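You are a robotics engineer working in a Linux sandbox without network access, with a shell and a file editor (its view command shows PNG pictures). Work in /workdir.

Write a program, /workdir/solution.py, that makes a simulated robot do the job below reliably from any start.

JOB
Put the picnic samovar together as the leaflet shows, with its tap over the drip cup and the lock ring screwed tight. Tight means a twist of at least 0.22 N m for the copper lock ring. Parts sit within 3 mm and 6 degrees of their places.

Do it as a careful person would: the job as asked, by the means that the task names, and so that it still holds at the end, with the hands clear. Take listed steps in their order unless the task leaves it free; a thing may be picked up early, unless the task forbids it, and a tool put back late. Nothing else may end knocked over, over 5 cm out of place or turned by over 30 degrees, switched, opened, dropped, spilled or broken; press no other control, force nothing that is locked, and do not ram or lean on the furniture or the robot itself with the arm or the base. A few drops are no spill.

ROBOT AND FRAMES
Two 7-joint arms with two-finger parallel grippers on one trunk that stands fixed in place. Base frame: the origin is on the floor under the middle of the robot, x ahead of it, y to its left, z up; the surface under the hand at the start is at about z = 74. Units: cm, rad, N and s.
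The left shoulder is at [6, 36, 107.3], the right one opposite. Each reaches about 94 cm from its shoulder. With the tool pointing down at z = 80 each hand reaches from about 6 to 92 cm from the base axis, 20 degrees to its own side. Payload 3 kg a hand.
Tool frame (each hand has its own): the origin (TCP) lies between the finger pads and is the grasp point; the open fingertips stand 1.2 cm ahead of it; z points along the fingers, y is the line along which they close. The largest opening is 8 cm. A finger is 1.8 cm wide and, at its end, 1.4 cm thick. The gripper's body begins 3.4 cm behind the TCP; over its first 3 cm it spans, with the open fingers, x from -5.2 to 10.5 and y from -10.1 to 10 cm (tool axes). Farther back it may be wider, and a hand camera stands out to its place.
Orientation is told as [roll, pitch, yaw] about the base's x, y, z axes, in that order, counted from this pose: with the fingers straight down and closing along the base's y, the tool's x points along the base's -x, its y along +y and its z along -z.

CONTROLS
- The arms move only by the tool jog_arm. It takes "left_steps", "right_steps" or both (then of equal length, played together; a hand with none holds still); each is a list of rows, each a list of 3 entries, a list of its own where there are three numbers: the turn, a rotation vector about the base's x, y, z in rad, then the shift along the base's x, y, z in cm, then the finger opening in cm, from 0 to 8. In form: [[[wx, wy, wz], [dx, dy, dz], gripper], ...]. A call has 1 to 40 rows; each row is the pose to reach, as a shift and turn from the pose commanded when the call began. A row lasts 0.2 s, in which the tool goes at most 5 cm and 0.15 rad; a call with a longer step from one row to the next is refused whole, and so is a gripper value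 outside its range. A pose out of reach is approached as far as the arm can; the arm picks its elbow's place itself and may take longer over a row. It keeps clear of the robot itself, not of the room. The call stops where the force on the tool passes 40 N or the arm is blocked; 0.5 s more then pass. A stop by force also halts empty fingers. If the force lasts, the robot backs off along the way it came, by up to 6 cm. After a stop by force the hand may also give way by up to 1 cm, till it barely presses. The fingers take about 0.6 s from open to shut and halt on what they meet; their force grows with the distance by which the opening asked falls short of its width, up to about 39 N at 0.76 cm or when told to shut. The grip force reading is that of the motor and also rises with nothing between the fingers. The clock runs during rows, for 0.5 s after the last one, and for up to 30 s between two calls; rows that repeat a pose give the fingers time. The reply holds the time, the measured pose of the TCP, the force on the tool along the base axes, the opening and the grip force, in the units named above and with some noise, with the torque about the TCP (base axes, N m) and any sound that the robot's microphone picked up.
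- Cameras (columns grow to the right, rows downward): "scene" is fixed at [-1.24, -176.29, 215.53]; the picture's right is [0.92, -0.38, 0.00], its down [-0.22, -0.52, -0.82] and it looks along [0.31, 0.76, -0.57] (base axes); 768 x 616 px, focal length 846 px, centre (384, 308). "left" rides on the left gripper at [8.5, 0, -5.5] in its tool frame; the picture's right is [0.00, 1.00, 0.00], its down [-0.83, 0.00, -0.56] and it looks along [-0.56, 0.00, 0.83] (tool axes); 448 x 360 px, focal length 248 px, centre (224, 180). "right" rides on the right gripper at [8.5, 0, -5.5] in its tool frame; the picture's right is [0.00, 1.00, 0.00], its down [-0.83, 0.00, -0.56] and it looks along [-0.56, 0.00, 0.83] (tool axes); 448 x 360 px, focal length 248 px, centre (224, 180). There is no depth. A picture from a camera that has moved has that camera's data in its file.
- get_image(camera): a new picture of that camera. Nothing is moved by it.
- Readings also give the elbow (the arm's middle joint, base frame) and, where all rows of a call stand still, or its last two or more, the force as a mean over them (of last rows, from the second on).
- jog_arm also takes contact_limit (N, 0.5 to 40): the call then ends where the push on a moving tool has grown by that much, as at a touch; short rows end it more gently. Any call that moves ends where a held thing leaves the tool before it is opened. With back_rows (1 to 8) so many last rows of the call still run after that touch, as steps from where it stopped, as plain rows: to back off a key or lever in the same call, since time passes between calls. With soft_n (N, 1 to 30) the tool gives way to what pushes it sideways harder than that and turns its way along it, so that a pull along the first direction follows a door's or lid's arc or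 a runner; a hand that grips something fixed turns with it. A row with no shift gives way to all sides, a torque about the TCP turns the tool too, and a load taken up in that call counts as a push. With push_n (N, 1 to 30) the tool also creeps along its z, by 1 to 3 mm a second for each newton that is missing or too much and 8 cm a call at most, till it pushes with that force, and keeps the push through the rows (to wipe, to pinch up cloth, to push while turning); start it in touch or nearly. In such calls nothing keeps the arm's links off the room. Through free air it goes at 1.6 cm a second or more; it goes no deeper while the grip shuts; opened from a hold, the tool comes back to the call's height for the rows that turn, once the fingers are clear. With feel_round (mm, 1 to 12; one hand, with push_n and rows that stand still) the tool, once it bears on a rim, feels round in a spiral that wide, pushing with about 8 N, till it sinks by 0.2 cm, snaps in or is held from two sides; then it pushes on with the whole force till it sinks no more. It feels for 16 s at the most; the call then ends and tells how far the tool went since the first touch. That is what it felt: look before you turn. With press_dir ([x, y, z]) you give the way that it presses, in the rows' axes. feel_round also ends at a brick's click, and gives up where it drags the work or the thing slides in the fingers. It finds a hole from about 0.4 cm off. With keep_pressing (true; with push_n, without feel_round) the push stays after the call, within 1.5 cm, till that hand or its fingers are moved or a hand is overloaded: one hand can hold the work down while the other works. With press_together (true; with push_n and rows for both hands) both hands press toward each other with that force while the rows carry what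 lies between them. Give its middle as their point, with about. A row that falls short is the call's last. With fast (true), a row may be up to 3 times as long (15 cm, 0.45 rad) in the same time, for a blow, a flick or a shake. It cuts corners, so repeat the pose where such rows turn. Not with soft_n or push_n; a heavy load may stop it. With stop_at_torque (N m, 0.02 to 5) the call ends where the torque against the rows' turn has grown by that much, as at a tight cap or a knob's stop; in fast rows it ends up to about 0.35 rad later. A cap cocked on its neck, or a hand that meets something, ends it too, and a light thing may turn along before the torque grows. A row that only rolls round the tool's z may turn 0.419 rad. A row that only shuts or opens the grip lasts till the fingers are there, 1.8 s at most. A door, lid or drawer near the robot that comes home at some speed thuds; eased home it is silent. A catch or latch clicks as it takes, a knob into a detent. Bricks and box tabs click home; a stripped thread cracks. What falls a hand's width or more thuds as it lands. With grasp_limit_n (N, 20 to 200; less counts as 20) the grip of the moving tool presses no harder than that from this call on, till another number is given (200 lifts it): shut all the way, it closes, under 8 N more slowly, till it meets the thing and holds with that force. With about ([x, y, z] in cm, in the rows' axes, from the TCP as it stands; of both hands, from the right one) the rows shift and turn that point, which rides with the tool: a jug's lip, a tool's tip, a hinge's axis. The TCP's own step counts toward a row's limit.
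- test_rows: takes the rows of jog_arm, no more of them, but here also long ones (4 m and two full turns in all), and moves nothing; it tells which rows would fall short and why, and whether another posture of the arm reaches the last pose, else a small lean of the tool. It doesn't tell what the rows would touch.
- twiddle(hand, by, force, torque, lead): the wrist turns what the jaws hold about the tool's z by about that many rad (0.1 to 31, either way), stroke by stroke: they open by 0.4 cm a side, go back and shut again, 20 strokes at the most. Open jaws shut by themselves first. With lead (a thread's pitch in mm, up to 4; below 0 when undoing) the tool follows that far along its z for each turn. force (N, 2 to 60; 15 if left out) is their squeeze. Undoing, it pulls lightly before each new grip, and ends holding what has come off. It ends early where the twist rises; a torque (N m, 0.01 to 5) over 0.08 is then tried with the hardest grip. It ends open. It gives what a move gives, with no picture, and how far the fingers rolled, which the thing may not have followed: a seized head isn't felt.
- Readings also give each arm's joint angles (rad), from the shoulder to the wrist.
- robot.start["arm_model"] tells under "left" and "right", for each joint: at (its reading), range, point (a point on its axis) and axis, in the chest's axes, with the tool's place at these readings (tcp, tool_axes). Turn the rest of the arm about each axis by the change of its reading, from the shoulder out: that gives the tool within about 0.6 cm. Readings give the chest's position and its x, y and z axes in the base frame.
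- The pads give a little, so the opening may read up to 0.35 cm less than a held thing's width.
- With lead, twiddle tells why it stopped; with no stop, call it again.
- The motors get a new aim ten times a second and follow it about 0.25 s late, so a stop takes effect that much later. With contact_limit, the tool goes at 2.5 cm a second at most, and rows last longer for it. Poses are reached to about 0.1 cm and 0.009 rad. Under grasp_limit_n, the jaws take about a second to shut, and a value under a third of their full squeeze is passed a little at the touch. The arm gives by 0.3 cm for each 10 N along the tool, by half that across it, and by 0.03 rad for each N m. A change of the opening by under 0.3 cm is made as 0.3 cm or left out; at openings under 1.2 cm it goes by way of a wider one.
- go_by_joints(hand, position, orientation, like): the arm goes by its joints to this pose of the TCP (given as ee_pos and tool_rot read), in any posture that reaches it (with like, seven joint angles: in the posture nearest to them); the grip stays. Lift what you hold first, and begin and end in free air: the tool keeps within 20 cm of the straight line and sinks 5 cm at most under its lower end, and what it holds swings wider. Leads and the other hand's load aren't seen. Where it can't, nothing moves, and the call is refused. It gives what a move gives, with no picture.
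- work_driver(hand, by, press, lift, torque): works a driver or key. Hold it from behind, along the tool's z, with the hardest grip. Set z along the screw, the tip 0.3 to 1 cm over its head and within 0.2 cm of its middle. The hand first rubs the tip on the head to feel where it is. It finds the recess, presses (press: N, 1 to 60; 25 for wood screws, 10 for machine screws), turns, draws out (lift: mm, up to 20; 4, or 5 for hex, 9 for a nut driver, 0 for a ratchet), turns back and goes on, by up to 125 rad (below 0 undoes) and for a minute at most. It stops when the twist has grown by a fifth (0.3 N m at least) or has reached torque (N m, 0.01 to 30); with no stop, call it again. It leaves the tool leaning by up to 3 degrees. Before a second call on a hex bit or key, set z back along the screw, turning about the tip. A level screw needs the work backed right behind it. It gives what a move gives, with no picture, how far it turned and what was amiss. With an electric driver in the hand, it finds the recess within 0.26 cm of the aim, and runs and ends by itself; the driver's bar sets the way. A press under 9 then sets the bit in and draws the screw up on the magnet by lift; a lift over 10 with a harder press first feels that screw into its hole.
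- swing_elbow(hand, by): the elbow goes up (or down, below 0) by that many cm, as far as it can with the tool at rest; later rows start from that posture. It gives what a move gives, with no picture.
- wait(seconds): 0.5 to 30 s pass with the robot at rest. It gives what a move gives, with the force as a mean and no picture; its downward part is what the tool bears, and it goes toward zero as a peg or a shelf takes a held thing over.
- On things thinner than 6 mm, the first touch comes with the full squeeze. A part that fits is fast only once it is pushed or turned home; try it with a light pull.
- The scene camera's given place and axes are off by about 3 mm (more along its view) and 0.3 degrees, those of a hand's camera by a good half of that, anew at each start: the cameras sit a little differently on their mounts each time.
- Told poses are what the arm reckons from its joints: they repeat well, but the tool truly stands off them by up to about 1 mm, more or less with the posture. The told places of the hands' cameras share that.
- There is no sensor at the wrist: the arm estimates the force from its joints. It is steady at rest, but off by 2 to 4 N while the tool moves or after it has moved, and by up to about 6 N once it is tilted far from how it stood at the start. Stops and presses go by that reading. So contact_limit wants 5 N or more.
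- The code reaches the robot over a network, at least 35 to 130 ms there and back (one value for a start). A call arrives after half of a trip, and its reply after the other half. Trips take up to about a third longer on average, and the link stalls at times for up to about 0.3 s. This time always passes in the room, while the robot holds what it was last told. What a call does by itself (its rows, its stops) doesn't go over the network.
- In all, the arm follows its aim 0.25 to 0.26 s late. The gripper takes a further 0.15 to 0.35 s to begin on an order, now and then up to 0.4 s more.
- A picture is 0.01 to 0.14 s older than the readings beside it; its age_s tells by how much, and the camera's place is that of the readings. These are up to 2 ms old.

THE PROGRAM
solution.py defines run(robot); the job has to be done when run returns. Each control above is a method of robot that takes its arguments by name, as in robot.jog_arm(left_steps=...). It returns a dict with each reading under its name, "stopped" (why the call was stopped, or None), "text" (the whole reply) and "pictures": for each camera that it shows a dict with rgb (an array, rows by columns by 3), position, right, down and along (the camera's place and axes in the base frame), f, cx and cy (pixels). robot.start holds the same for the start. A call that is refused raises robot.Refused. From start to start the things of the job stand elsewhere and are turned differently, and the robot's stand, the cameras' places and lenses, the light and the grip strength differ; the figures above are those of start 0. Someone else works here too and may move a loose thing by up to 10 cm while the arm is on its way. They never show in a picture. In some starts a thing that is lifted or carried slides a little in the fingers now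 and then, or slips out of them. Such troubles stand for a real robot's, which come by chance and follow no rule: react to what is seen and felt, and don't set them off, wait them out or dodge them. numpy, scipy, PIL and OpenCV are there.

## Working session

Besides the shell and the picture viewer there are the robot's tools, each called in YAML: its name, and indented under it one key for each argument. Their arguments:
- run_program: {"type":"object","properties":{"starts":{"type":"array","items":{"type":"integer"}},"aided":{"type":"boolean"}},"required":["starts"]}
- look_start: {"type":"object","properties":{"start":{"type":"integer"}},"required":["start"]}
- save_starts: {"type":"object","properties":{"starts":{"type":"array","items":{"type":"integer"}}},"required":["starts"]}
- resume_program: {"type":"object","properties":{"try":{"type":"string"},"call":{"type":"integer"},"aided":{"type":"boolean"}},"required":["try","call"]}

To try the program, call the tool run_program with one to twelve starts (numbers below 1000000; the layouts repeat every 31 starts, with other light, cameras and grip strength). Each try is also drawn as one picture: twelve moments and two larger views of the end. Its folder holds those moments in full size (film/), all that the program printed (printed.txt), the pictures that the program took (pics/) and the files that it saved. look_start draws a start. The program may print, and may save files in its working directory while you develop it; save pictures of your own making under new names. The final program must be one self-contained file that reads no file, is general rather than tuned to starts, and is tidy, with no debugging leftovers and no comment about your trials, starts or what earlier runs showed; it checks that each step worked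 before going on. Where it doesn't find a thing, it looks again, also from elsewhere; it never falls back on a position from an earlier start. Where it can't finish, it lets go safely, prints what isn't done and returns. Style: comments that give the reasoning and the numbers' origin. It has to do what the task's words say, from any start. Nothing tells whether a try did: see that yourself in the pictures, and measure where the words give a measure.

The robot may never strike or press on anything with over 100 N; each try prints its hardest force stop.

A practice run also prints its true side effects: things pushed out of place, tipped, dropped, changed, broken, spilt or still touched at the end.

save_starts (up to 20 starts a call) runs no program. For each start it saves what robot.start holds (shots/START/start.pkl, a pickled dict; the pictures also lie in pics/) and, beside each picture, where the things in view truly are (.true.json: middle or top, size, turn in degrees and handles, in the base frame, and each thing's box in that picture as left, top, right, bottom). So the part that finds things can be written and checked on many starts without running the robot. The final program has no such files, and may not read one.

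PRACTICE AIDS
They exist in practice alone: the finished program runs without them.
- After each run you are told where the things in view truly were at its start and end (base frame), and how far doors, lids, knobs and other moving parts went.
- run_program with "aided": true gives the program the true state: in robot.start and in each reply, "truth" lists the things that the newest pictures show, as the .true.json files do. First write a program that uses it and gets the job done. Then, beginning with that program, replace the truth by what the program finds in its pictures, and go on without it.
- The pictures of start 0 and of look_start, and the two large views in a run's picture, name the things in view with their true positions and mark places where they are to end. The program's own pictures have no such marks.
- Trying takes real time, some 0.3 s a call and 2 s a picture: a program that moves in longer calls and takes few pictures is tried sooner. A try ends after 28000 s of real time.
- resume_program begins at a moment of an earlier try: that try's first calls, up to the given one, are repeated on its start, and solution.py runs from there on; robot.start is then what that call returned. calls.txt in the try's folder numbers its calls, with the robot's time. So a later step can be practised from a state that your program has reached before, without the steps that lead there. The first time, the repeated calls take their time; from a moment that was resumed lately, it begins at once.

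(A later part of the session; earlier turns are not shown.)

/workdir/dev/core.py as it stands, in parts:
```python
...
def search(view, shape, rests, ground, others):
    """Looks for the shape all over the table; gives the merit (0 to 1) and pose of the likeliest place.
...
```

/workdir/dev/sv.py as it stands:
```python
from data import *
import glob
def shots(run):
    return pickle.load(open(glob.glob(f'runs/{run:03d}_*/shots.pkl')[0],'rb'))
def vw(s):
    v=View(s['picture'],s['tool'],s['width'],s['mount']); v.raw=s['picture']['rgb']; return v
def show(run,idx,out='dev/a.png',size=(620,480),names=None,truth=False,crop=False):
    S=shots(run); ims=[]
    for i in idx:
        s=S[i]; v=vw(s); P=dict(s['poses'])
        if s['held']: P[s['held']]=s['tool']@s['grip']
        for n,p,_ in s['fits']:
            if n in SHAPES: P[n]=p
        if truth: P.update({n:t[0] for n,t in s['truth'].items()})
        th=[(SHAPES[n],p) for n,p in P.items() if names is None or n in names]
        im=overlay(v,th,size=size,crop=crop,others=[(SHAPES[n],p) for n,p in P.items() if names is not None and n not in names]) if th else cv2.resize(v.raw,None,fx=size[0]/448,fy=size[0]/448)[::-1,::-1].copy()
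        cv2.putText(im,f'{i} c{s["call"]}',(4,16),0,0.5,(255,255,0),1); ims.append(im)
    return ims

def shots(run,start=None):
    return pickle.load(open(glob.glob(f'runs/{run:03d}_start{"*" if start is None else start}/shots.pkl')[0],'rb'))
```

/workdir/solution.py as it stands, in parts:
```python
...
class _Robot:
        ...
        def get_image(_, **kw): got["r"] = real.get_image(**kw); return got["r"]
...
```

```bash
cd /workdir && sed -n 417,520p runs/037_start73/log.txt | cut -c1-230
```

```text
[192   313] CHECK_SEAT ring off [ 0.03 -0.02  0.  ] askew 0.0
[192   313] TIGHTEN
[193   316]   jog_ l 4  [60.91, 3.21, 101.02] [-0.002, 0.0, -0.197] F [0.6, 2.6, -0.8] w 7.96 0.0  
[194   318]   jog_ l 2  [60.81, 3.36, 100.93] [-0.002, 0.0, -0.189] F [0.7, -0.3, -0.5] w 7.96 0.0  
[195   318]   look 50 left
[195   318]     fit foot [50] s0.1 sup 0.68 sh 0.51 n492 [73.53  0.81 73.89] h-11.0 t0.0 d[-0.07  0.05 -0.11] ERR [ 0.13  0.11 -0.11] h-0.0 tt0
[195   318]     fit tank [50] s0.15 sup 0.39 sh 0.66 n584 [73.55  0.7  79.08] h-19.8 t0.1 d[ 0.02 -0.12 -0.12] ERR [ 0.04  0.14 -0.12] h-8.8 tt0
[195   318]     fit tank [50] s0.15 sup 0.50 sh 0.65 n586 [73.4   0.58 79.09] h-13.6 t1.8 d[-0.13 -0.23 -0.11] ERR [-0.12  0.03 -0.11] h-2.6 tt0
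[195   318]     fit tank [50] s0.15 sup 0.63 sh 0.65 n583 [73.52  0.71 79.09] h-11.6 t0.2 d[-0.01 -0.11 -0.11] ERR [ 0.01  0.15 -0.11] h-0.6 tt0
[195   318]     fit tank [50] s0.15 sup 0.63 sh 0.67 n607 [73.51  0.72 79.08] h-11.5 t0.4 d[-0.02 -0.1  -0.12] ERR [-0.01  0.16 -0.12] h-0.5 tt0
[195   318]     fit tank [50] s0.15 sup 0.41 sh 0.66 n587 [73.55  0.71 79.09] h-3.3 t0.2 d[ 0.02 -0.1  -0.11] ERR [ 0.03  0.16 -0.11] h7.7 tt0
[195   318] CHECK_SEAT tank off [-0.  -0.1  0. ] askew -0.5
[196   321]   jog_ l 11  [45.95, 39.97, 105.05] [0.0, 0.0, -0.002] F [0.7, 1.3, -1.0] w 7.96 0.1  
[197   322]   jog_ l 2  [45.99, 39.98, 105.01] [0.004, 0.002, -0.002] F [0.0, 2.0, -1.8] w 7.96 0.0  
[197   322] HOLD_TANK right 
[198   326]   jog_ r 15  [70.92, -12.1, 93.3] [0.005, -1.101, 1.367] F [-3.1, 1.0, -0.7] w 7.99 0.0  
[199   327]   jog_ r 2  [70.84, -12.14, 91.49] [0.005, -1.101, 1.365] F [-2.2, 0.7, -0.4] w 7.99 0.0  
[200   327]   look 51 right
[200   327]     fit tank [51] s0.25 sup 0.52 sh 0.73 n400 [73.61  0.75 79.24] h-11.0 t0.0 d[0.11 0.03 0.04] ERR [0.1  0.2  0.04] h-0.0 tt0
[201   328]   jog_ r 3  [71.64, -9.62, 90.22] [-0.003, -1.094, 1.381] F [-3.0, 0.2, -1.6] w 7.99 0.0  
[202   330]   jog_ r 8 {'contact_limit': 8} [72.08, -6.92, 88.85] [-0.01, -1.106, 1.387] F [-2.2, -0.3, -0.3] w 7.99 0.1  
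[203   332]   jog_ r 3  [72.09, -6.93, 88.84] [-0.01, -1.106, 1.387] F [-2.5, -0.1, -0.3] w 5.65 20.8  
[204   333]   jog_ r 3  [72.17, -6.93, 88.86] [-0.002, -1.102, 1.391] F [-3.8, -0.9, -0.5] w 5.65 19.9  
[205   337]   jog_ l 13  [73.61, 0.76, 100.46] [0.0, 0.0, 0.848] F [-0.3, 3.5, -0.4] w 7.54 0.0  
[206   338]   jog_ l 2  [73.6, 0.77, 100.44] [-0.002, 0.0, 0.847] F [-1.2, 3.2, -0.4] w 7.54 0.0  
[207   338]   look 52 left
[207   338]     fit ring [52] s0.1 sup 0.72 sh 0.74 n132 [73.61  0.73 93.06] h-24.7 t0.0 d[-0.02 -0.   -0.04] ERR [ 0.01  0.13 -0.04] h0.0 tt0
[208   339]   jog_ l 4  [73.68, 0.72, 96.44] [-0.002, 0.002, 0.838] F [0.7, 2.6, -0.3] w 7.54 0.1  
[209   341]   jog_ l 5 {'contact_limit': 8} [73.64, 0.75, 94.47] [0.005, -0.003, 0.847] F [0.2, 0.0, 0.0] w 7.54 0.1  
[210   343]   jog_ l 3 {'grasp_limit_n': 20} [73.6, 0.66, 94.43] [0.003, -0.003, 0.847] F [1.0, 1.5, -1.4] w 5.38 21.2  
[211   353]   jog_ l 32 {'stop_at_torque': 0.5} [73.57, 0.73, 94.28] [0.002, -0.003, 3.022] F [0.9, -1.4, -1.0] w 5.38 21.1  
[212   355]   jog_ l 3  [73.64, 0.76, 94.35] [0.002, -0.004, 3.03] F [0.4, 2.7, 0.0] w 6.5 0.1  
[213   362]   jog_ l 32  [73.59, 0.77, 94.33] [-0.004, 0.002, 0.841] F [-1.7, 2.8, -2.5] w 6.5 0.1  
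[214   364]   jog_ l 3 {'grasp_limit_n': 20} [73.62, 0.74, 94.35] [-0.004, 0.0, 0.841] F [-0.1, 2.1, -2.3] w 5.49 20.8  
[215   370]   jog_ l 32 {'stop_at_torque': 0.5} [73.54, 0.68, 94.15] [-0.003, 0.005, 3.026] F [-0.3, 0.6, 0.0] w 5.49 20.0  
[216   372]   jog_ l 3  [73.54, 0.68, 94.15] [-0.003, 0.005, 3.026] F [-0.2, 1.0, -0.1] w 6.5 0.1  
[217   379]   jog_ l 32  [73.64, 0.79, 94.23] [0.002, -0.002, 0.848] F [-0.3, 2.0, -1.0] w 6.5 0.0  
[218   381]   jog_ l 3 {'grasp_limit_n': 20} [73.66, 0.78, 94.21] [0.003, -0.002, 0.848] F [-0.2, 1.9, -0.7] w 5.54 20.2  
[219   389]   jog_ l 32 {'stop_at_torque': 0.5} [73.51, 0.7, 94.06] [-0.002, -0.005, 3.021] F [-2.8, 0.2, 1.6] w 5.54 20.8  
[220   390]   jog_ l 3  [73.58, 0.73, 94.05] [-0.002, -0.002, 3.026] F [-1.1, 1.5, -1.0] w 6.55 0.1  
[221   397]   jog_ l 32  [73.64, 0.76, 94.03] [0.003, 0.0, 0.845] F [0.3, 1.5, 0.2] w 6.55 0.0  
[222   399]   jog_ l 3 {'grasp_limit_n': 20} [73.65, 0.74, 94.06] [0.003, 0.0, 0.845] F [0.5, 1.2, 0.5] w 5.56 20.7  
[223   408]   jog_ l 32 {'stop_at_torque': 0.5} [73.55, 0.69, 93.89] [0.0, 0.0, 3.023] F [0.6, 1.1, -1.2] w 5.56 20.8  
[224   409]   jog_ l 3  [73.55, 0.69, 93.89] [0.0, 0.0, 3.023] F [0.3, 1.5, -1.2] w 6.46 0.0  
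[225   416]   jog_ l 32  [73.63, 0.72, 93.93] [-0.004, 0.002, 0.846] F [1.0, 2.5, 0.1] w 6.46 0.0  
[226   418]   jog_ l 3 {'grasp_limit_n': 20} [73.64, 0.72, 93.93] [-0.004, 0.002, 0.846] F [0.7, 2.5, 0.6] w 5.56 20.4  
[227   420]   jog_ l 40 {'stop_at_torque': 0.25} [73.65, 0.72, 93.92] [-0.004, 0.002, 0.724] F [0.6, -0.1, -1.5] w 5.56 20.2 stopped in row 4 (left hand): the torque grew by the amount asked; the commanded pose is now the measured
[228   422]   jog_ l 10  [73.65, 0.71, 93.92] [-0.003, 0.002, 0.665] F [-0.3, 1.2, 0.3] w 5.56 20.7  
[229   424]   jog_ l 3  [73.65, 0.71, 93.92] [-0.003, 0.002, 0.665] F [0.1, 1.2, 0.3] w 6.55 0.1  
[229   424] TWIST 0.02
[230   426]   jog_ l 3 {'grasp_limit_n': 20} [73.65, 0.72, 93.92] [-0.003, 0.002, 0.665] F [-0.2, 1.4, 0.3] w 5.56 18.4  
[231   434]   jog_ l 40 {'stop_at_torque': 0.25} [73.7, 0.93, 93.83] [-0.003, 0.0, -0.892] F [3.1, 6.7, -1.0] w 5.56 18.6  ['heard: thud']
[232   442]   jog_ l 40 {'stop_at_torque': 0.25} [73.64, 0.61, 93.77] [0.005, -0.002, -1.885] F [0.0, 2.3, -2.2] w 5.38 19.1 stopped in row 28 (left hand): the torque grew by the amount asked; the commanded pose is now the measure
[233   444]   jog_ l 10  [73.69, 0.59, 93.74] [0.002, 0.0, -1.915] F [2.5, 0.5, -1.4] w 5.38 19.7  
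[234   446]   jog_ l 3  [73.59, 0.56, 93.74] [0.0, 0.0, -1.934] F [1.7, 2.8, -0.8] w 6.5 0.0  
[234   446] TWIST 0.61
[235   447]   jog_ l 3 {'grasp_limit_n': 200} [73.59, 0.56, 93.73] [0.0, 0.0, -1.934] F [1.6, 2.8, -0.8] w 7.49 0.0  
[236   449]   jog_ l 6  [73.62, 0.58, 99.72] [0.0, 0.0, -1.934] F [1.0, 4.2, -0.1] w 7.49 0.1  
[236   449] FREE_TANK right
[237   450]   jog_ r 3  [72.19, -6.77, 88.8] [0.009, -1.101, 1.382] F [-3.0, 0.6, -0.3] w 7.99 0.1  
[238   452]   jog_ r 4  [71.16, -12.02, 91.47] [0.005, -1.1, 1.383] F [-2.3, 1.0, -2.0] w 7.99 0.0  
[239   452]   jog_ r 1  [71.24, -12.06, 93.33] [0.005, -1.1, 1.383] F [-0.8, 1.2, -0.6] w 7.99 0.1  
[240   456]   jog_ r 15  [45.95, -39.99, 104.98] [-0.004, -0.003, 0.007] F [-2.6, 1.7, -0.3] w 7.99 0.1  
[241   457]   jog_ r 2  [46.08, -39.96, 104.93] [0.005, 0.0, -0.003] F [-0.9, 0.1, -0.7] w 7.99 0.0  
[242   457]   look 53 left
[242   457]     fit tank [53] s0.1 sup 0.66 sh 0.53 n452 [73.79  0.71 79.13] h-11.3 t0.0 d[ 0.19 -0.03 -0.07] ERR [-0.02  0.11 -0.07] h0.7 tt0
[242   457]     fit ring [53] s0.15 sup 0.75 sh 0.64 n115 [73.79  0.69 92.43] h-25.8 t0.3 d[-0.   -0.03 -0.07] ERR [-0.01  0.09 -0.07] h0.0 tt0
[242   457] INSPECT key 
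[243   460]   jog_ l 8  [64.92, 2.39, 98.04] [0.011, -0.002, -1.0] F [0.3, 0.2, -2.6] w 7.99 0.1  
[244   461]   jog_ l 3  [64.96, 2.37, 95.32] [-0.007, 0.005, -1.004] F [0.7, 2.7, -1.1] w 7.99 0.0  
[245   461]   look 54 left
[246   465]   jog_ l 17  [63.92, 2.37, 97.3] [0.002, -0.004, 1.005] F [1.1, 2.1, -1.9] w 7.99 0.1  
[247   466]   jog_ l 2  [63.92, 2.35, 97.3] [0.002, -0.004, 1.002] F [0.1, 2.2, -1.7] w 7.99 0.1  
[248   466]   look 55 left
[248   466]     fit tank [54, 55] s0.1 sup 0.58 sh 0.59 n977 [73.77  0.73 79.12] h-11.8 t0.0 d[-0.02  0.02 -0.08] ERR [-0.04  0.13 -0.08] h0.2 tt0
[248   466]     fit key [54, 55] s0.15 sup 0.25 sh 0.75 n123 [65.26  2.57 81.62] h166.2 t0.5 d[-0.18  0.09 -0.18] ERR [-5.84 -5.93  7.72] h-107.8 tt92
[248   466]     fit key [54, 55] s0.15 sup 0.27 sh 0.78 n130 [65.12  2.57 81.63] h177.8 t0.7 d[-0.31  0.09 -0.17] ERR [-5.98 -5.93  7.73] h-96.2 tt92
[248   466]     fit key [54, 55] s0.15 sup 0.32 sh 0.84 n142 [65.19  2.47 81.66] h-167.4 t0.2 d[-0.25 -0.01 -0.14] ERR [-5.91 -6.03  7.76] h-81.4 tt92
[248   466]     fit key [54, 55] s0.15 sup 0.24 sh 0.85 n132 [65.5   2.55 81.76] h-148.2 t0.9 d[ 0.06  0.07 -0.04] ERR [-5.6  -5.95  7.86] h-62.2 tt92
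[248   466]     fit key [54, 55] s0.15 sup 0.23 sh 0.78 n138 [65.34  2.3  81.69] h-131.1 t1.0 d[-0.1  -0.17 -0.11] ERR [-5.76 -6.2   7.79] h-45.1 tt92
[248   466]     fit key [54, 55] s0.15 sup 0.20 sh 0.74 n127 [65.41  2.41 81.61] h-120.7 t0.3 d[-0.03 -0.07 -0.19] ERR [-5.69 -6.09  7.71] h-34.7 tt92
[248   466]     fit key [54, 55] s0.15 sup 0.19 sh 0.76 n123 [65.53  2.37 81.63] h-92.0 t0.2 d[ 0.1  -0.1  -0.17] ERR [-5.57 -6.13  7.73] h-6.0 tt92
[248   466]     fit key [54, 55] s0.15 sup 0.17 sh 0.75 n123 [65.5   2.37 81.65] h-88.6 t0.3 d[ 0.06 -0.11 -0.15] ERR [-5.6  -6.13  7.75] h-2.6 tt92
[248   466]     fit key [54, 55] s0.15 sup 0.23 sh 0.84 n135 [65.53  2.33 81.66] h-68.6 t0.4 d[ 0.1  -0.14 -0.14] ERR [-5.57 -6.17  7.76] h17.4 tt92
[248   466]     fit key [54, 55] s0.15 sup 0.23 sh 0.86 n154 [65.44  2.47 81.89] h-56.5 t0.3 d[ 0.   -0.01  0.09] ERR [-5.66 -6.03  7.99] h29.5 tt92
[248   466]     fit key [54, 55] s0.15 sup 0.24 sh 0.85 n148 [65.27  2.55 81.71] h-40.7 t0.9 d[-0.17  0.08 -0.09] ERR [-5.83 -5.95  7.81] h45.3 tt92
[248   466]     fit key [54, 55] s0.15 sup 0.25 sh 0.75 n126 [65.27  2.53 81.69] h-29.6 t0.8 d[-0.17  0.06 -0.11] ERR [-5.83 -5.97  7.79] h56.4 tt92
[248   466] CHECK_SEAT key off [-0.24 -0.05  0.  ] askew 24.0
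[248   466] PLAN key cost 4.5 right grasp [ 0.31 -0.44 -0.2 ] w2.46 put [ 0.31 -0.44 -0.2 ] goal [65.19  2.47 81.8 ] h-167.4 t0.0
[249   470]   jog_ l 11  [46.01, 39.97, 104.98] [-0.003, 0.005, -0.01] F [0.5, -0.1, -1.6] w 7.99 0.1  
[250   471]   jog_ l 2  [46.0, 39.96, 104.98] [0.0, -0.003, 0.0] F [0.7, 1.9, -2.2] w 7.99 0.2  
[251   475]   jog_ r 13  [65.11, 2.49, 93.59] [-0.201, -0.438, 0.302] F [-0.8, 3.6, 0.9] w 4.5 0.1  
[252   476]   jog_ r 2  [65.24, 2.44, 93.24] [-0.201, -0.445, 0.307] F [-2.0, 2.8, -0.3] w 4.5 0.0  
[252   476] GRASP key 
[253   478]   jog_ r 10 {'contact_limit': 8} [65.17, 2.41, 88.95] [-0.201, -0.445, 0.307] F [-2.4, 3.2, 1.0] w 4.5 0.1  
[254   478]   look 56 right
[254   478]     fit key [56] s0.1 sup 0.23 sh 0.78 n68 [65.28  2.45 81.9 ] h-167.4 t0.0 d[ 0.09 -0.02  0.1 ] ERR [-5.82 -6.05  8.  ] h-81.4 tt92
[254   478] MISHAP in grasp the key is not where it was
[254   478] MISHAP in inspect the key is not where it was
[254   478] MISHAP in tighten the key is not where it was
[254   478] FREE_HANDS
[255   479]   jog_ l 2  [46.01, 39.99, 105.03] [0.0, -0.003, 0.0] F [0.0, 1.0, -1.3] w 7.99 0.1  
[256   482]   jog_ r 8  [65.15, 2.43, 101.03] [-0.201, -0.445, 0.307] F [-2.4, 4.1, -2.6] w 4.5 0.0  
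[256   482] SURVEY
```

```bash
cd /workdir && sed -n 553,640p runs/037_start65/log.txt | cut -c1-230
```

```text
[257   416] CHECK_SEAT ring off [0.06 0.01 0.  ] askew -0.0
[257   416] TIGHTEN
[258   417]   jog_ l 4  [62.39, 4.68, 101.06] [-0.002, -0.002, -0.189] F [0.1, 0.7, 3.7] w 7.97 0.0  
[259   418]   jog_ l 2  [62.39, 4.69, 100.91] [-0.002, 0.0, -0.19] F [-1.0, -0.1, 2.5] w 7.97 0.2  
[260   418]   look 68 left
[260   418]     fit foot [68] s0.1 sup 0.73 sh 0.51 n490 [75.14  2.14 73.94] h-10.9 t0.0 d[-0.04 -0.05 -0.06] ERR [ 0.13 -0.06 -0.06] h0.1 tt0
[260   418]     fit tank [68] s0.15 sup 0.37 sh 0.66 n582 [75.19  2.14 79.18] h-19.1 t0.5 d[ 0.05 -0.   -0.02] ERR [-0.03 -0.11 -0.02] h-8.1 tt0
[260   418]     fit tank [68] s0.15 sup 0.60 sh 0.67 n607 [75.14  2.16 79.17] h-11.5 t0.6 d[ 0.    0.02 -0.03] ERR [-0.08 -0.09 -0.03] h-0.5 tt0
[260   418]     fit tank [68] s0.15 sup 0.60 sh 0.66 n587 [75.14  2.17 79.18] h-11.4 t0.5 d[ 0.    0.02 -0.02] ERR [-0.08 -0.08 -0.02] h-0.4 tt0
[260   418]     fit tank [68] s0.15 sup 0.51 sh 0.68 n609 [75.05  2.28 79.19] h-10.2 t1.1 d[-0.09  0.14 -0.01] ERR [-0.17  0.03 -0.01] h0.8 tt0
[260   418]     fit tank [68] s0.15 sup 0.37 sh 0.64 n566 [75.22  2.17 79.17] h-3.1 t0.3 d[ 0.08  0.03 -0.03] ERR [ 0.   -0.08 -0.03] h7.9 tt0
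[260   418] CHECK_SEAT tank off [-0.    0.02  0.  ] askew -0.6
[261   422]   jog_ l 11  [46.08, 39.96, 105.05] [0.002, 0.0, -0.002] F [-1.9, -0.1, 2.5] w 7.97 0.0  
[262   424]   jog_ l 2  [45.99, 40.07, 105.02] [0.002, 0.0, -0.002] F [-0.5, -0.1, 1.9] w 7.97 0.0  
[262   424] HOLD_TANK right 
[263   428]   jog_ r 15  [72.53, -10.75, 92.68] [-0.009, -1.096, 1.379] F [1.2, -0.9, 0.4] w 8.0 0.0  
[264   429]   jog_ r 2  [72.46, -10.71, 91.55] [0.011, -1.1, 1.358] F [0.5, -0.3, -0.6] w 8.0 0.0  
[265   429]   look 69 right
[265   429]     fit tank [69] s0.25 sup 0.41 sh 0.82 n449 [75.23  2.19 79.16] h-10.8 t0.0 d[ 0.09  0.03 -0.04] ERR [ 0.01 -0.06 -0.04] h0.2 tt0
[266   430]   jog_ r 3  [73.29, -8.06, 90.11] [0.01, -1.107, 1.37] F [-0.1, -1.6, -0.4] w 8.0 0.0  
[267   432]   jog_ r 7 {'contact_limit': 8} [73.76, -5.5, 88.83] [-0.002, -1.098, 1.386] F [0.6, -0.4, -1.3] w 8.0 0.1  
[268   434]   jog_ r 3  [73.75, -5.51, 88.83] [-0.002, -1.098, 1.386] F [0.6, -0.7, -1.1] w 5.66 20.7  
[269   436]   jog_ r 3  [73.83, -5.53, 88.85] [-0.002, -1.098, 1.396] F [-1.7, -3.5, -0.7] w 5.66 20.5  
[270   440]   jog_ l 13  [75.25, 2.17, 100.47] [0.002, 0.0, 0.871] F [-1.6, -0.5, 0.7] w 7.49 0.0  
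[271   441]   jog_ l 2  [75.33, 2.11, 100.36] [0.002, 0.0, 0.871] F [-1.0, -1.1, 0.9] w 7.49 0.1  
[272   441]   look 70 left
[272   441]     fit ring [70] s0.1 sup 0.70 sh 0.72 n128 [75.24  2.28 93.11] h-24.5 t0.0 d[-0.07  0.1   0.01] ERR [0.04 0.08 0.01] h0.0 tt0
[273   443]   jog_ l 4  [75.2, 2.34, 96.51] [-0.006, -0.002, 0.871] F [0.0, 0.4, 2.6] w 7.49 0.0  
[274   445]   jog_ l 6 {'contact_limit': 8} [75.24, 2.28, 94.43] [0.004, 0.002, 0.871] F [-1.3, 1.7, 1.3] w 7.49 0.1  
[275   446]   jog_ l 3 {'grasp_limit_n': 20} [75.24, 2.27, 94.42] [0.004, 0.0, 0.871] F [-1.0, 1.9, 1.2] w 5.41 21.1  
[276   453]   jog_ l 32 {'stop_at_torque': 0.5} [75.2, 2.28, 94.29] [0.0, 0.007, 3.054] F [-0.8, -0.3, 1.2] w 5.41 21.3  
[277   455]   jog_ l 3  [75.24, 2.31, 94.3] [-0.002, -0.002, 3.054] F [0.3, 0.5, 1.2] w 6.5 0.0  
[278   462]   jog_ l 32  [75.27, 2.32, 94.34] [0.002, 0.007, 0.874] F [-0.5, 0.0, 0.6] w 6.5 0.1  
[279   464]   jog_ l 3 {'grasp_limit_n': 20} [75.28, 2.3, 94.34] [0.002, 0.007, 0.874] F [0.0, -0.2, 0.9] w 5.47 20.8  
[280   471]   jog_ l 32 {'stop_at_torque': 0.5} [75.19, 2.25, 94.2] [0.0, -0.002, 3.051] F [-2.2, 0.1, 2.6] w 5.47 21.0  
[281   472]   jog_ l 3  [75.19, 2.24, 94.19] [0.0, -0.002, 3.051] F [-2.3, -0.2, 2.3] w 6.46 0.0  
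[282   479]   jog_ l 32  [75.27, 2.25, 94.17] [-0.007, 0.002, 0.872] F [-0.5, -0.4, 1.1] w 6.46 0.1  
[283   481]   jog_ l 3 {'grasp_limit_n': 20} [75.27, 2.25, 94.17] [-0.007, 0.002, 0.872] F [-0.6, -0.2, 1.1] w 5.54 21.6  
[284   488]   jog_ l 32 {'stop_at_torque': 0.5} [75.21, 2.29, 94.08] [0.0, -0.003, 3.049] F [-1.8, -3.4, 0.9] w 5.54 21.3  
[285   489]   jog_ l 3  [75.23, 2.33, 94.09] [0.0, -0.003, 3.057] F [-1.5, -0.4, 1.3] w 6.53 0.2  
[286   496]   jog_ l 32  [75.27, 2.23, 94.08] [0.004, 0.001, 0.869] F [0.5, -1.3, 2.9] w 6.56 0.3  ['heard: thud']
[287   498]   jog_ l 3 {'grasp_limit_n': 20} [75.32, 2.19, 94.12] [0.007, 0.002, 0.868] F [2.2, -1.8, 3.5] w 5.57 20.9  
[288   505]   jog_ l 32 {'stop_at_torque': 0.5} [75.36, 2.41, 94.04] [0.005, 0.005, 3.049] F [4.0, 1.0, 5.2] w 5.57 21.2  
[289   508]   jog_ l 3  [75.44, 2.46, 94.04] [0.01, 0.003, 3.044] F [-1.5, 1.2, 3.2] w 6.46 0.1  
[290   515]   jog_ l 32  [74.99, 2.13, 93.77] [-0.012, -0.005, 0.881] F [-3.4, 0.1, 0.7] w 6.46 0.1  
[291   516]   jog_ l 3 {'grasp_limit_n': 20} [75.0, 2.15, 93.78] [-0.012, -0.005, 0.881] F [-3.4, 0.2, 0.8] w 5.57 20.4  
[292   527]   jog_ l 40 {'stop_at_torque': 0.25} [75.2, 2.43, 93.69] [-0.004, 0.003, -0.666] F [-2.2, 2.3, 1.1] w 5.57 21.0  
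[293   534]   jog_ l 40 {'stop_at_torque': 0.25} [75.34, 2.21, 93.8] [0.003, 0.0, -1.899] F [-0.5, 0.0, 1.2] w 5.41 17.3 stopped in row 33 (left hand): the torque grew by the amount asked; the commanded pose is now the measured on
[294   537]   jog_ l 10  [75.37, 2.25, 93.8] [0.004, 0.0, -1.927] F [2.7, -1.3, 0.1] w 5.41 17.7  
[295   538]   jog_ l 3  [75.28, 2.24, 93.79] [0.004, 0.0, -1.948] F [-0.5, 0.4, 0.6] w 6.5 0.1  
[295   538] TWIST 0.72
[296   540]   jog_ l 3 {'grasp_limit_n': 200} [75.28, 2.23, 93.79] [0.004, 0.0, -1.948] F [-0.6, 0.4, 0.6] w 7.49 0.0  
[297   542]   jog_ l 6  [75.29, 2.25, 99.79] [0.004, 0.0, -1.948] F [-0.3, -1.4, 0.7] w 7.49 0.1  
[297   542] FREE_TANK right
[298   543]   jog_ r 3  [73.77, -5.38, 88.79] [-0.011, -1.096, 1.401] F [0.3, 0.7, -0.6] w 7.97 0.0  
[299   545]   jog_ r 5  [72.72, -10.61, 91.61] [-0.01, -1.096, 1.403] F [0.9, 0.3, -0.3] w 7.97 0.0  
[300   546]   jog_ r 1  [72.77, -10.6, 92.65] [-0.007, -1.096, 1.4] F [1.0, -0.9, -2.0] w 7.97 0.0  
[301   550]   jog_ r 15  [46.04, -40.06, 105.01] [0.0, -0.004, 0.0] F [1.1, 1.3, 0.0] w 7.97 0.1  
[302   551]   jog_ r 2  [46.05, -39.98, 105.02] [-0.003, 0.003, 0.0] F [1.2, -1.0, 0.1] w 7.97 0.1  
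[303   551]   look 71 left
[303   551]     fit tank [71] s0.1 sup 0.59 sh 0.54 n456 [75.41  2.19 79.22] h-11.5 t0.0 d[ 0.26 -0.1   0.02] ERR [ 0.   -0.01  0.02] h0.5 tt0
[303   551]     fit ring [71] s0.15 sup 0.75 sh 0.64 n115 [75.41  2.16 92.48] h-25.9 t0.4 d[ 0.   -0.03 -0.02] ERR [ 0.01 -0.04 -0.02] h0.0 tt0
[303   551] INSPECT key 
[304   554]   jog_ l 8  [66.59, 3.74, 98.07] [0.0, 0.004, -0.997] F [-1.6, 1.5, 1.2] w 8.0 0.0  
[305   555]   jog_ l 3  [66.6, 3.61, 95.25] [0.0, 0.003, -1.0] F [-1.1, 1.1, 1.4] w 8.0 0.0  
[306   555]   look 72 left
[307   556]   jog_ l 1  [66.6, 3.65, 97.43] [0.0, 0.003, -1.0] F [-2.7, -1.6, 3.0] w 8.0 0.0  
[308   560]   jog_ l 17  [65.57, 3.65, 97.43] [-0.006, -0.005, 1.002] F [-1.1, 0.1, 2.1] w 8.0 0.0  
[309   561]   jog_ l 2  [65.56, 3.68, 97.26] [0.005, -0.003, 0.998] F [-2.2, 0.7, 2.0] w 8.0 0.1  
[310   561]   look 73 left
[310   561]     fit tank [72, 73] s0.1 sup 0.60 sh 0.62 n1022 [75.4   2.17 79.18] h-12.1 t0.0 d[-0.01 -0.02 -0.02] ERR [-0.   -0.03 -0.02] h-0.1 tt0
[310   561]     fit key [72, 73] s0.15 sup 0.22 sh 0.84 n140 [66.88  4.04 81.67] h168.0 t0.1 d[-0.2   0.09 -0.13] ERR [-2.52  0.14  7.87] h82.0 tt99
[310   561]     fit key [72, 73] s0.15 sup 0.23 sh 0.73 n121 [66.87  3.94 81.68] h-169.8 t0.3 d[-0.21 -0.02 -0.12] ERR [-2.53  0.04  7.88] h104.2 tt99
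[310   561]     fit key [72, 73] s0.15 sup 0.25 sh 0.84 n140 [66.89  3.96 81.63] h-168.1 t0.3 d[-0.2   0.01 -0.17] ERR [-2.51  0.06  7.83] h105.9 tt99
[310   561]     fit key [72, 73] s0.15 sup 0.16 sh 0.75 n133 [67.04  3.83 81.68] h-137.8 t1.0 d[-0.04 -0.13 -0.12] ERR [-2.36 -0.07  7.88] h136.2 tt99
[310   561]     fit key [72, 73] s0.15 sup 0.23 sh 0.74 n131 [67.1   3.86 81.66] h-126.5 t0.4 d[ 0.01 -0.1  -0.14] ERR [-2.3  -0.04  7.86] h147.5 tt99
[310   561]     fit key [72, 73] s0.15 sup 0.22 sh 0.71 n118 [67.09  3.93 81.48] h-104.7 t0.6 d[ 0.01 -0.03 -0.32] ERR [-2.31  0.03  7.68] h169.3 tt99
[310   561]     fit key [72, 73] s0.15 sup 0.22 sh 0.75 n121 [67.07  3.88 81.53] h-102.2 t0.1 d[-0.02 -0.08 -0.28] ERR [-2.33 -0.02  7.73] h171.8 tt99
[310   561]     fit key [72, 73] s0.15 sup 0.30 sh 0.86 n140 [67.09  3.76 81.67] h-84.7 t0.8 d[ 0.01 -0.19 -0.13] ERR [-2.31 -0.14  7.87] h-170.7 tt99
[310   561]     fit key [72, 73] s0.15 sup 0.23 sh 0.86 n145 [67.15  3.76 81.71] h-66.6 t0.5 d[ 0.07 -0.2  -0.09] ERR [-2.25 -0.14  7.91] h-152.6 tt99
[310   561]     fit key [72, 73] s0.15 sup 0.21 sh 0.87 n153 [67.14  3.89 81.81] h-57.3 t0.5 d[ 0.05 -0.07  0.01] ERR [-2.26 -0.01  8.01] h-143.3 tt99
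[310   561]     fit key [72, 73] s0.15 sup 0.23 sh 0.86 n150 [67.15  3.92 81.82] h-37.1 t0.5 d[ 0.07 -0.04  0.02] ERR [-2.25  0.02  8.02] h-123.1 tt99
[310   561]     fit key [72, 73] s0.15 sup 0.24 sh 0.85 n143 [66.76  4.11 81.75] h-22.5 t0.1 d[-0.32  0.16 -0.05] ERR [-2.64  0.21  7.95] h-108.5 tt99
[310   561] MISHAP in check_seat the key is not to be seen in its seat
[310   561] MISHAP in inspect the key is not to be seen in its seat
[310   561] MISHAP in tighten the key is not to be seen in its seat
[310   561] FREE_HANDS
[311   563]   jog_ l 5  [65.55, 3.74, 104.0] [0.003, -0.003, 0.998] F [-0.9, 1.0, 1.3] w 8.0 0.0  
```

```bash
cd /workdir && cat dev/mkresume.py dev/spy.py; grep -l "key=" runs/*/log.txt; for f in runs/*/log.txt; do awk -v f=$f '/HOLD_TANK/{h=1} /FREE_TANK/{h=0} h&&/heard/{print f, substr($0,1,30), substr($0, index($0,"heard"), 30)}' $f; done; grep -l HOLD_TANK runs/*/log.txt | wc -l
```

```text
"mkresume.py RUN START SHOT 'body' : solution.py = core + tail + a job that starts from that shot's table"
import sys; sys.path.insert(0,'dev')
from sv import *
run,start,i=map(int,sys.argv[1:4]); body=sys.argv[4]
s=shots(run,start)[i]; S=shots(run,start)
mounts={c:[x['mount'].tolist() for x in S if x['cam']==c][-1] for c in ('left','right')}
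state=dict(poses={k:v.tolist() for k,v in s['poses'].items()},trays=[t.tolist() for t in s['trays']],stands=[t.tolist() for t in s['stands']],seated=s['seated'],mounts=mounts)
src=open('dev/core.py').read()+open('dev/tail.py').read()+f'''
_STATE={state!r}
_orig_run=Job.run
def _resumed(self):
    job=self; T=table=self.table; T.poses={{k:np.array(v) for k,v in _STATE['poses'].items()}}
    T.trays=[np.array(v) for v in _STATE['trays']]; T.stands=[np.array(v) for v in _STATE['stands']]; T.seated=list(_STATE['seated'])
    for arm in self.arms: arm.mounts=[np.array(_STATE['mounts'][arm.side])]*5
'''+''.join('    '+l+'\n' for l in body.split('\n'))+'_jrun=_resumed\n'
open('solution.py','w').write(src)
import sys,re
for f in sys.argv[1:]:
    last=None; print(f)
    for l in open(f):
        if re.search('TWIST|UNSCREW|MISHAP|TIGHTEN',l): print('  ',l.strip()[:100])
        m=re.search(r'key=(-?\d+).*tank=(-?\d+)\[.*?\]t(\d+)',l)
        if m:
            d=(int(m[1])-int(m[2])+90)%180-90
            if last is not None and abs(d-last)>=2 or int(m[3])>1: print('  >>',last,'->',d,re.sub(r'\(left hand.*?measured one|\(right hand.*?measured one','',l.strip())[:260])
            last=d
runs/033_start16/log.txt
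runs/034_start16/log.txt
runs/035_start16/log.txt
runs/036_start16/log.txt
runs/037_start65/log.txt [286   496]   jog_ l 32  [75.2 heard: thud']
runs/037_start73/log.txt [231   434]   jog_ l 40 {'stop heard: thud']
49
```

View /workdir/runs/037_start73/film.png

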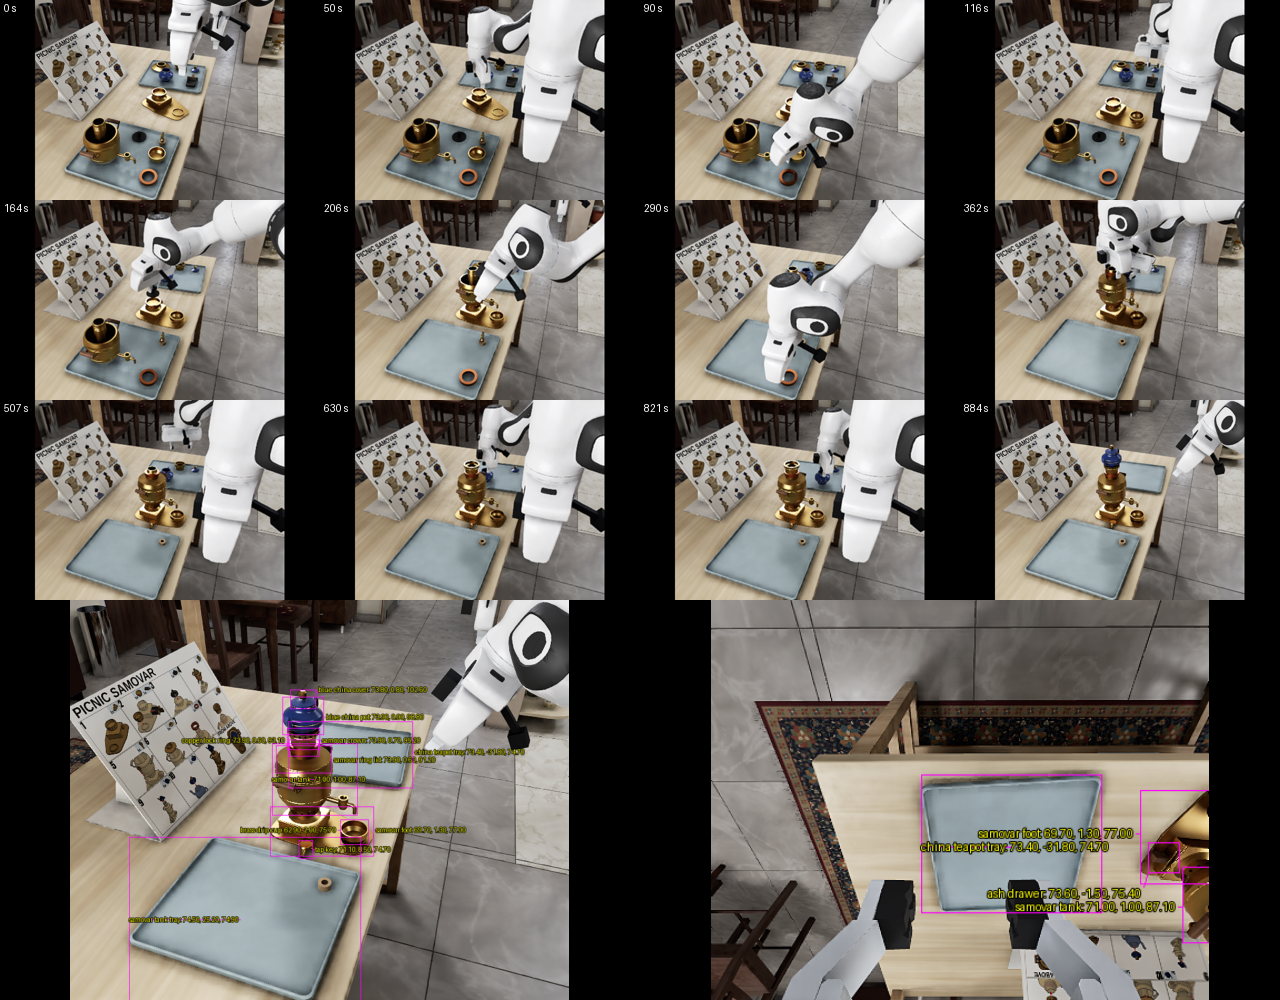

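```bash
cd /workdir && grep "key=" runs/033_start16/log.txt | sed -e 's/stopped in.*measured one//' | cut -c1-260 | head -40; echo; grep -h "fit key .* s0.15 " runs/037_*/log.txt runs/03[0-6]*/log.txt | awk '{print $1 $2, $0}' | python3 -c "
import sys,re,collections
best=collections.OrderedDict()
for l in sys.stdin:
    m=re.search(r'fit key (\[.*?\]) s0.15 sup ([\d.]+).*ERR \[(.*?)\]',l)
    if m:
        k=(l.split()[0],m[1]); z=abs(float(m[3].split()[2]))>1
        best[k]=max(best.get(k,(0,z)),(float(m[2]),z))
print('in',sorted(v[0] for v in best.values() if not v[1])); print('out',sorted(v[0] for v in best.values() if v[1]))"
```

```text
[  1   524]   jog_ l 12  [45.89, 39.96, 104.93] [0.0, -0.002, 0.0] F [1.0, -2.2, 1.1] w 7.5 0.1   key=-13[65.9  6.6 81.8]t0 tank=-13[74.2   4.65 79.2 ]t0
[  2   525]   jog_ l 2  [46.09, 39.99, 105.05] [0.0, -0.002, 0.0] F [0.7, -0.7, 1.7] w 7.5 0.0   key=-13[65.9  6.6 81.8]t0 tank=-13[74.2   4.65 79.2 ]t0
[  3   529]   jog_ r 15  [71.34, -8.1, 92.43] [-0.005, -1.102, 1.358] F [-1.3, -0.8, -3.1] w 8.0 0.0   key=-13[65.9  6.6 81.8]t0 tank=-13[74.2   4.65 79.2 ]t0
[  4   530]   jog_ r 2  [71.21, -8.15, 91.55] [-0.004, -1.101, 1.354] F [-0.5, -1.5, 0.0] w 8.0 0.1   key=-13[65.9  6.6 81.8]t0 tank=-13[74.2   4.65 79.2 ]t0
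[  6   531]   jog_ r 3  [72.02, -5.34, 90.19] [0.01, -1.092, 1.344] F [0.1, -1.7, -1.5] w 8.0 0.1   key=-13[65.9  6.6 81.8]t0 tank=-13[74.2   4.65 79.2 ]t0
[  7   533]   jog_ r 7 {'contact_limit': 8} [72.64, -2.85, 88.79] [-0.005, -1.1, 1.358] F [1.0, -0.1, -4.0] w 8.0 0.1   key=-13[65.9  6.6 81.8]t0 tank=-13[74.2   4.65 79.2 ]t0
[  8   535]   jog_ r 3  [72.64, -2.87, 88.77] [-0.007, -1.105, 1.361] F [1.2, -0.8, -3.5] w 5.65 19.7   key=-12[65.9  6.4 81.8]t0 tank=-12[74.21  4.7  79.2 ]t0
[  9   536]   jog_ r 4  [72.79, -2.81, 88.86] [-0.007, -1.098, 1.382] F [0.7, -4.1, -3.0] w 5.65 19.1   key=-11[65.9  6.3 81.8]t1 tank=-11[74.22  4.75 79.1 ]t1
[ 10   539]   jog_ l 12  [74.37, 4.83, 100.46] [0.002, 0.005, 0.902] F [0.9, 0.8, 0.6] w 7.5 0.1   key=-11[65.8  6.3 81.8]t0 tank=-11[74.22  4.75 79.2 ]t0
[ 11   540]   jog_ l 2  [74.36, 4.82, 100.49] [-0.004, -0.002, 0.89] F [1.4, -0.6, -0.1] w 7.5 0.0   key=-11[65.8  6.3 81.8]t0 tank=-11[74.22  4.75 79.1 ]t0
[ 13   542]   jog_ l 4  [74.17, 4.74, 96.43] [-0.002, 0.0, 0.899] F [0.2, -1.1, 1.0] w 7.5 0.0   key=-11[65.8  6.3 81.8]t0 tank=-11[74.22  4.75 79.2 ]t0
[ 14   543]   jog_ l 5 {'contact_limit': 8} [74.25, 4.73, 94.43] [-0.002, -0.002, 0.899] F [0.9, 0.3, 1.4] w 7.5 0.0   key=-11[65.8  6.3 81.8]t0 tank=-11[74.22  4.75 79.2 ]t0
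[ 15   546]   jog_ l 3 {'grasp_limit_n': 20} [74.25, 4.75, 94.43] [0.005, -0.004, 0.901] F [0.0, 1.3, 0.6] w 5.51 19.0   key=-11[65.9  6.3 81.8]t0 tank=-11[74.22  4.75 79.2 ]t0
[ 16   552]   jog_ l 32 {'stop_at_torque': 0.5} [74.23, 4.74, 94.32] [0.003, 0.005, 3.077] F [-1.1, -0.4, 1.2] w 5.5 19.6   key=-11[65.9  6.3 81.8]t0 tank=-11[74.22  4.75 79.2 ]t0
[ 17   554]   jog_ l 3  [74.26, 4.74, 94.33] [-0.005, 0.002, 3.077] F [0.3, -1.0, 1.5] w 6.5 0.0   key=-11[65.9  6.3 81.8]t0 tank=-11[74.22  4.75 79.2 ]t0
[ 18   561]   jog_ l 32  [74.22, 4.78, 94.33] [0.002, 0.0, 0.894] F [0.3, -0.7, 0.4] w 6.5 0.0   key=-11[65.9  6.3 81.8]t0 tank=-11[74.22  4.75 79.2 ]t0
[ 19   563]   jog_ l 3 {'grasp_limit_n': 20} [74.23, 4.78, 94.35] [0.003, 0.0, 0.892] F [0.7, -0.8, 0.6] w 5.56 19.1   key=-11[65.9  6.3 81.8]t0 tank=-11[74.22  4.75 79.2 ]t0
[ 20   570]   jog_ l 32 {'stop_at_torque': 0.5} [74.21, 4.71, 94.2] [0.005, 0.0, 3.08] F [-1.0, 0.1, 1.9] w 5.56 19.5   key=-11[65.9  6.3 81.8]t0 tank=-11[74.22  4.75 79.2 ]t0
[ 21   571]   jog_ l 3  [74.22, 4.71, 94.2] [0.003, 0.0, 3.08] F [1.2, -1.2, 2.3] w 6.56 0.0   key=-11[65.9  6.3 81.8]t0 tank=-11[74.22  4.75 79.2 ]t0
[ 22   578]   jog_ l 32  [74.24, 4.74, 94.18] [-0.007, 0.002, 0.9] F [1.1, -0.3, 1.2] w 6.56 0.1   key=-11[65.9  6.3 81.8]t0 tank=-11[74.22  4.75 79.2 ]t0
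[ 23   580]   jog_ l 3 {'grasp_limit_n': 20} [74.23, 4.76, 94.17] [-0.007, 0.002, 0.9] F [0.6, -0.1, 1.3] w 5.58 19.5   key=-11[65.9  6.3 81.8]t0 tank=-11[74.22  4.75 79.2 ]t0
[ 24   587]   jog_ l 32 {'stop_at_torque': 0.5} [74.18, 4.75, 94.04] [0.004, 0.001, 3.081] F [0.2, -0.1, 1.0] w 5.58 19.7   key=-11[65.8  6.3 81.8]t0 tank=-11[74.12  4.75 79.2 ]t0
[ 25   589]   jog_ l 3  [74.18, 4.75, 94.03] [0.002, 0.001, 3.081] F [0.5, -0.5, 1.0] w 6.48 0.2   key=-11[65.8  6.3 81.8]t0 tank=-11[74.12  4.75 79.2 ]t0
[ 26   596]   jog_ l 32  [74.22, 4.76, 94.04] [0.005, -0.004, 0.893] F [1.0, -1.1, 0.6] w 6.48 0.1   key=-11[65.8  6.3 81.8]t0 tank=-11[74.22  4.75 79.2 ]t0
[ 27   598]   jog_ l 3 {'grasp_limit_n': 20} [74.2, 4.79, 94.05] [0.001, -0.002, 0.894] F [2.4, -2.2, 0.7] w 5.55 19.6   key=-11[65.8  6.3 81.8]t0 tank=-11[74.12  4.75 79.2 ]t0
[ 28   604]   jog_ l 32 {'stop_at_torque': 0.5} [74.19, 4.75, 93.92] [0.004, 0.005, 3.082] F [-1.1, -0.3, 1.2] w 5.55 20.0   key=-11[65.8  6.3 81.8]t0 tank=-11[74.22  4.75 79.2 ]t0
[ 29   606]   jog_ l 3  [74.19, 4.74, 93.91] [0.004, 0.003, 3.082] F [-0.4, -0.7, 0.9] w 6.55 0.0   key=-11[65.8  6.3 81.8]t0 tank=-11[74.22  4.75 79.2 ]t0
[ 30   613]   jog_ l 32  [74.3, 4.71, 93.98] [-0.004, -0.003, 0.897] F [0.7, 0.1, 0.3] w 6.55 0.1   key=-11[65.8  6.3 81.8]t0 tank=-11[74.22  4.75 79.2 ]t0
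[ 31   615]   jog_ l 3 {'grasp_limit_n': 20} [74.26, 4.75, 93.98] [-0.002, -0.002, 0.895] F [-0.3, 1.3, 0.8] w 5.47 18.9   key=-11[65.9  6.3 81.8]t0 tank=-11[74.22  4.75 79.2 ]t0
[ 32   623]   jog_ l 40 {'stop_at_torque': 0.25} [74.25, 4.72, 93.91] [-0.002, -0.004, -0.649] F [0.4, 0.2, 4.4] w 5.46 18.9   key=-11[65.9  6.3 81.8]t0 tank=-11[74.22  4.75 79.2 ]t0
[ 33   630]   jog_ l 40 {'stop_at_torque': 0.25} [74.21, 4.74, 93.87] [0.002, 0.0, -1.721] F [1.8, -1.2, 1.7] w 5.4 16.7   key=-11[65.9  6.3 81.8]t0 tank=-11[74.22  4.75 79.2 ]t0
[ 34   633]   jog_ l 10  [74.26, 4.74, 93.87] [0.0, 0.002, -1.756] F [2.1, -1.5, 0.7] w 5.4 17.5   key=-12[65.9  6.5 81.8]t0 tank=-12[74.21  4.7  79.2 ]t0
[ 35   634]   jog_ l 3  [74.26, 4.74, 93.87] [0.0, 0.002, -1.773] F [1.0, -1.3, 1.2] w 6.5 0.1   key=-12[65.9  6.4 81.8]t0 tank=-12[74.21  4.7  79.2 ]t0
[ 36   636]   jog_ l 3 {'grasp_limit_n': 200} [74.26, 4.73, 93.86] [0.0, 0.002, -1.773] F [1.0, -1.4, 1.2] w 7.5 0.0   key=-12[65.9  6.4 81.8]t0 tank=-12[74.21  4.7  79.2 ]t0
[ 37   638]   jog_ l 6  [74.22, 4.77, 99.88] [0.0, 0.002, -1.773] F [1.0, -0.4, 1.2] w 7.5 0.1   key=-12[65.9  6.4 81.8]t0 tank=-12[74.21  4.7  79.2 ]t0
[ 38   639]   jog_ r 3  [72.74, -2.79, 88.82] [-0.007, -1.098, 1.38] F [-0.7, -1.9, -3.5] w 8.0 0.1   key=-12[65.9  6.4 81.8]t0 tank=-12[74.21  4.7  79.2 ]t0
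[ 39   640]   jog_ r 4  [71.67, -8.04, 91.51] [-0.007, -1.098, 1.38] F [-0.4, -0.5, -3.2] w 8.0 0.1   key=-12[65.9  6.4 81.8]t0 tank=-12[74.21  4.7  79.2 ]t0
[ 40   641]   jog_ r 1  [71.67, -8.03, 92.42] [-0.005, -1.098, 1.38] F [0.2, -2.4, -1.5] w 8.0 0.1   key=-12[65.9  6.4 81.8]t0 tank=-12[74.21  4.7  79.2 ]t0
[ 41   645]   jog_ r 15  [45.98, -40.05, 105.04] [-0.002, 0.0, -0.005] F [-0.5, 2.1, -3.3] w 8.0 0.1   key=-12[65.9  6.4 81.8]t0 tank=-12[74.21  4.7  79.2 ]t0
[ 42   646]   jog_ r 2  [46.08, -39.94, 105.02] [-0.002, 0.002, 0.005] F [-0.9, -0.1, -2.4] w 8.0 0.1   key=-12[65.9  6.4 81.8]t0 tank=-12[74.21  4.7  79.2 ]t0

in [0.18, 0.18, 0.18, 0.2, 0.21, 0.21, 0.22, 0.22, 0.23, 0.27, 0.36, 0.51, 0.52, 0.53, 0.54, 0.54, 0.54, 0.56, 0.56, 0.57, 0.57, 0.58, 0.59, 0.59, 0.59, 0.59, 0.6, 0.6, 0.6, 0.6, 0.6, 0.6, 0.6, 0.6, 0.61, 0.62, 0.62, 0.62, 0.63, 0.63, 0.63, 0.63, 0.63, 0.63, 0.64, 0.64, 0.64, 0.64, 0.65, 0.65, 0.65, 0.66, 0.66, 0.67, 0.68, 0.68, 0.68, 0.69, 0.69, 0.69, 0.69, 0.69, 0.69, 0.7, 0.7, 0.7, 0.7, 0.71, 0.71, 0.71, 0.71, 0.71, 0.71, 0.71, 0.73, 0.73, 0.73, 0.74, 0.74, 0.74, 0.75]
out [0.26, 0.27, 0.28, 0.28, 0.29, 0.3, 0.31, 0.32, 0.33, 0.33]
```

```bash
cd /workdir && sed -n 280,290p runs/037_start65/calls.txt; cat > dev/x1.py <<'EOF'
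import numpy as np
N={'samovar foot':'foot','samovar tank':'tank','iron grate':'grate','samovar ring lid':'lid','tap key':'key','copper lock ring':'ring','brass drip cup':'cup'}
def show(r,tag=''):
    t={N[o['name']]:o for o in r.get('truth') or [] if o['name'] in N}
    print(tag, r['time'], *[f"{n}={o['centre']} y{o['yaw']} t{o['tilt']}" for n,o in t.items() if n in('key','tank','foot')], 'R',r['right_ee_pos'],r['right_contact_force'],r['right_torque'],r['right_width'],r['right_gripper_force'],'heard' if 'heard' in r['text'] else '')
def run(robot):
    print([o for o in robot.start['truth'] if o['name']=='tap key'])
    show(robot.start)
    robot.get_image(camera='scene')
    for i in range(24): show(robot.wait(seconds=0.5))
EOF
cp dev/x1.py solution.py
```

```text
280 470.6 s jog_arm
281 472.0 s jog_arm
282 479.0 s jog_arm
283 480.6 s jog_arm
284 487.5 s jog_arm
285 489.1 s jog_arm
286 496.1 s jog_arm
287 498.2 s jog_arm
288 505.2 s jog_arm
289 507.6 s jog_arm
290 514.6 s jog_arm
```

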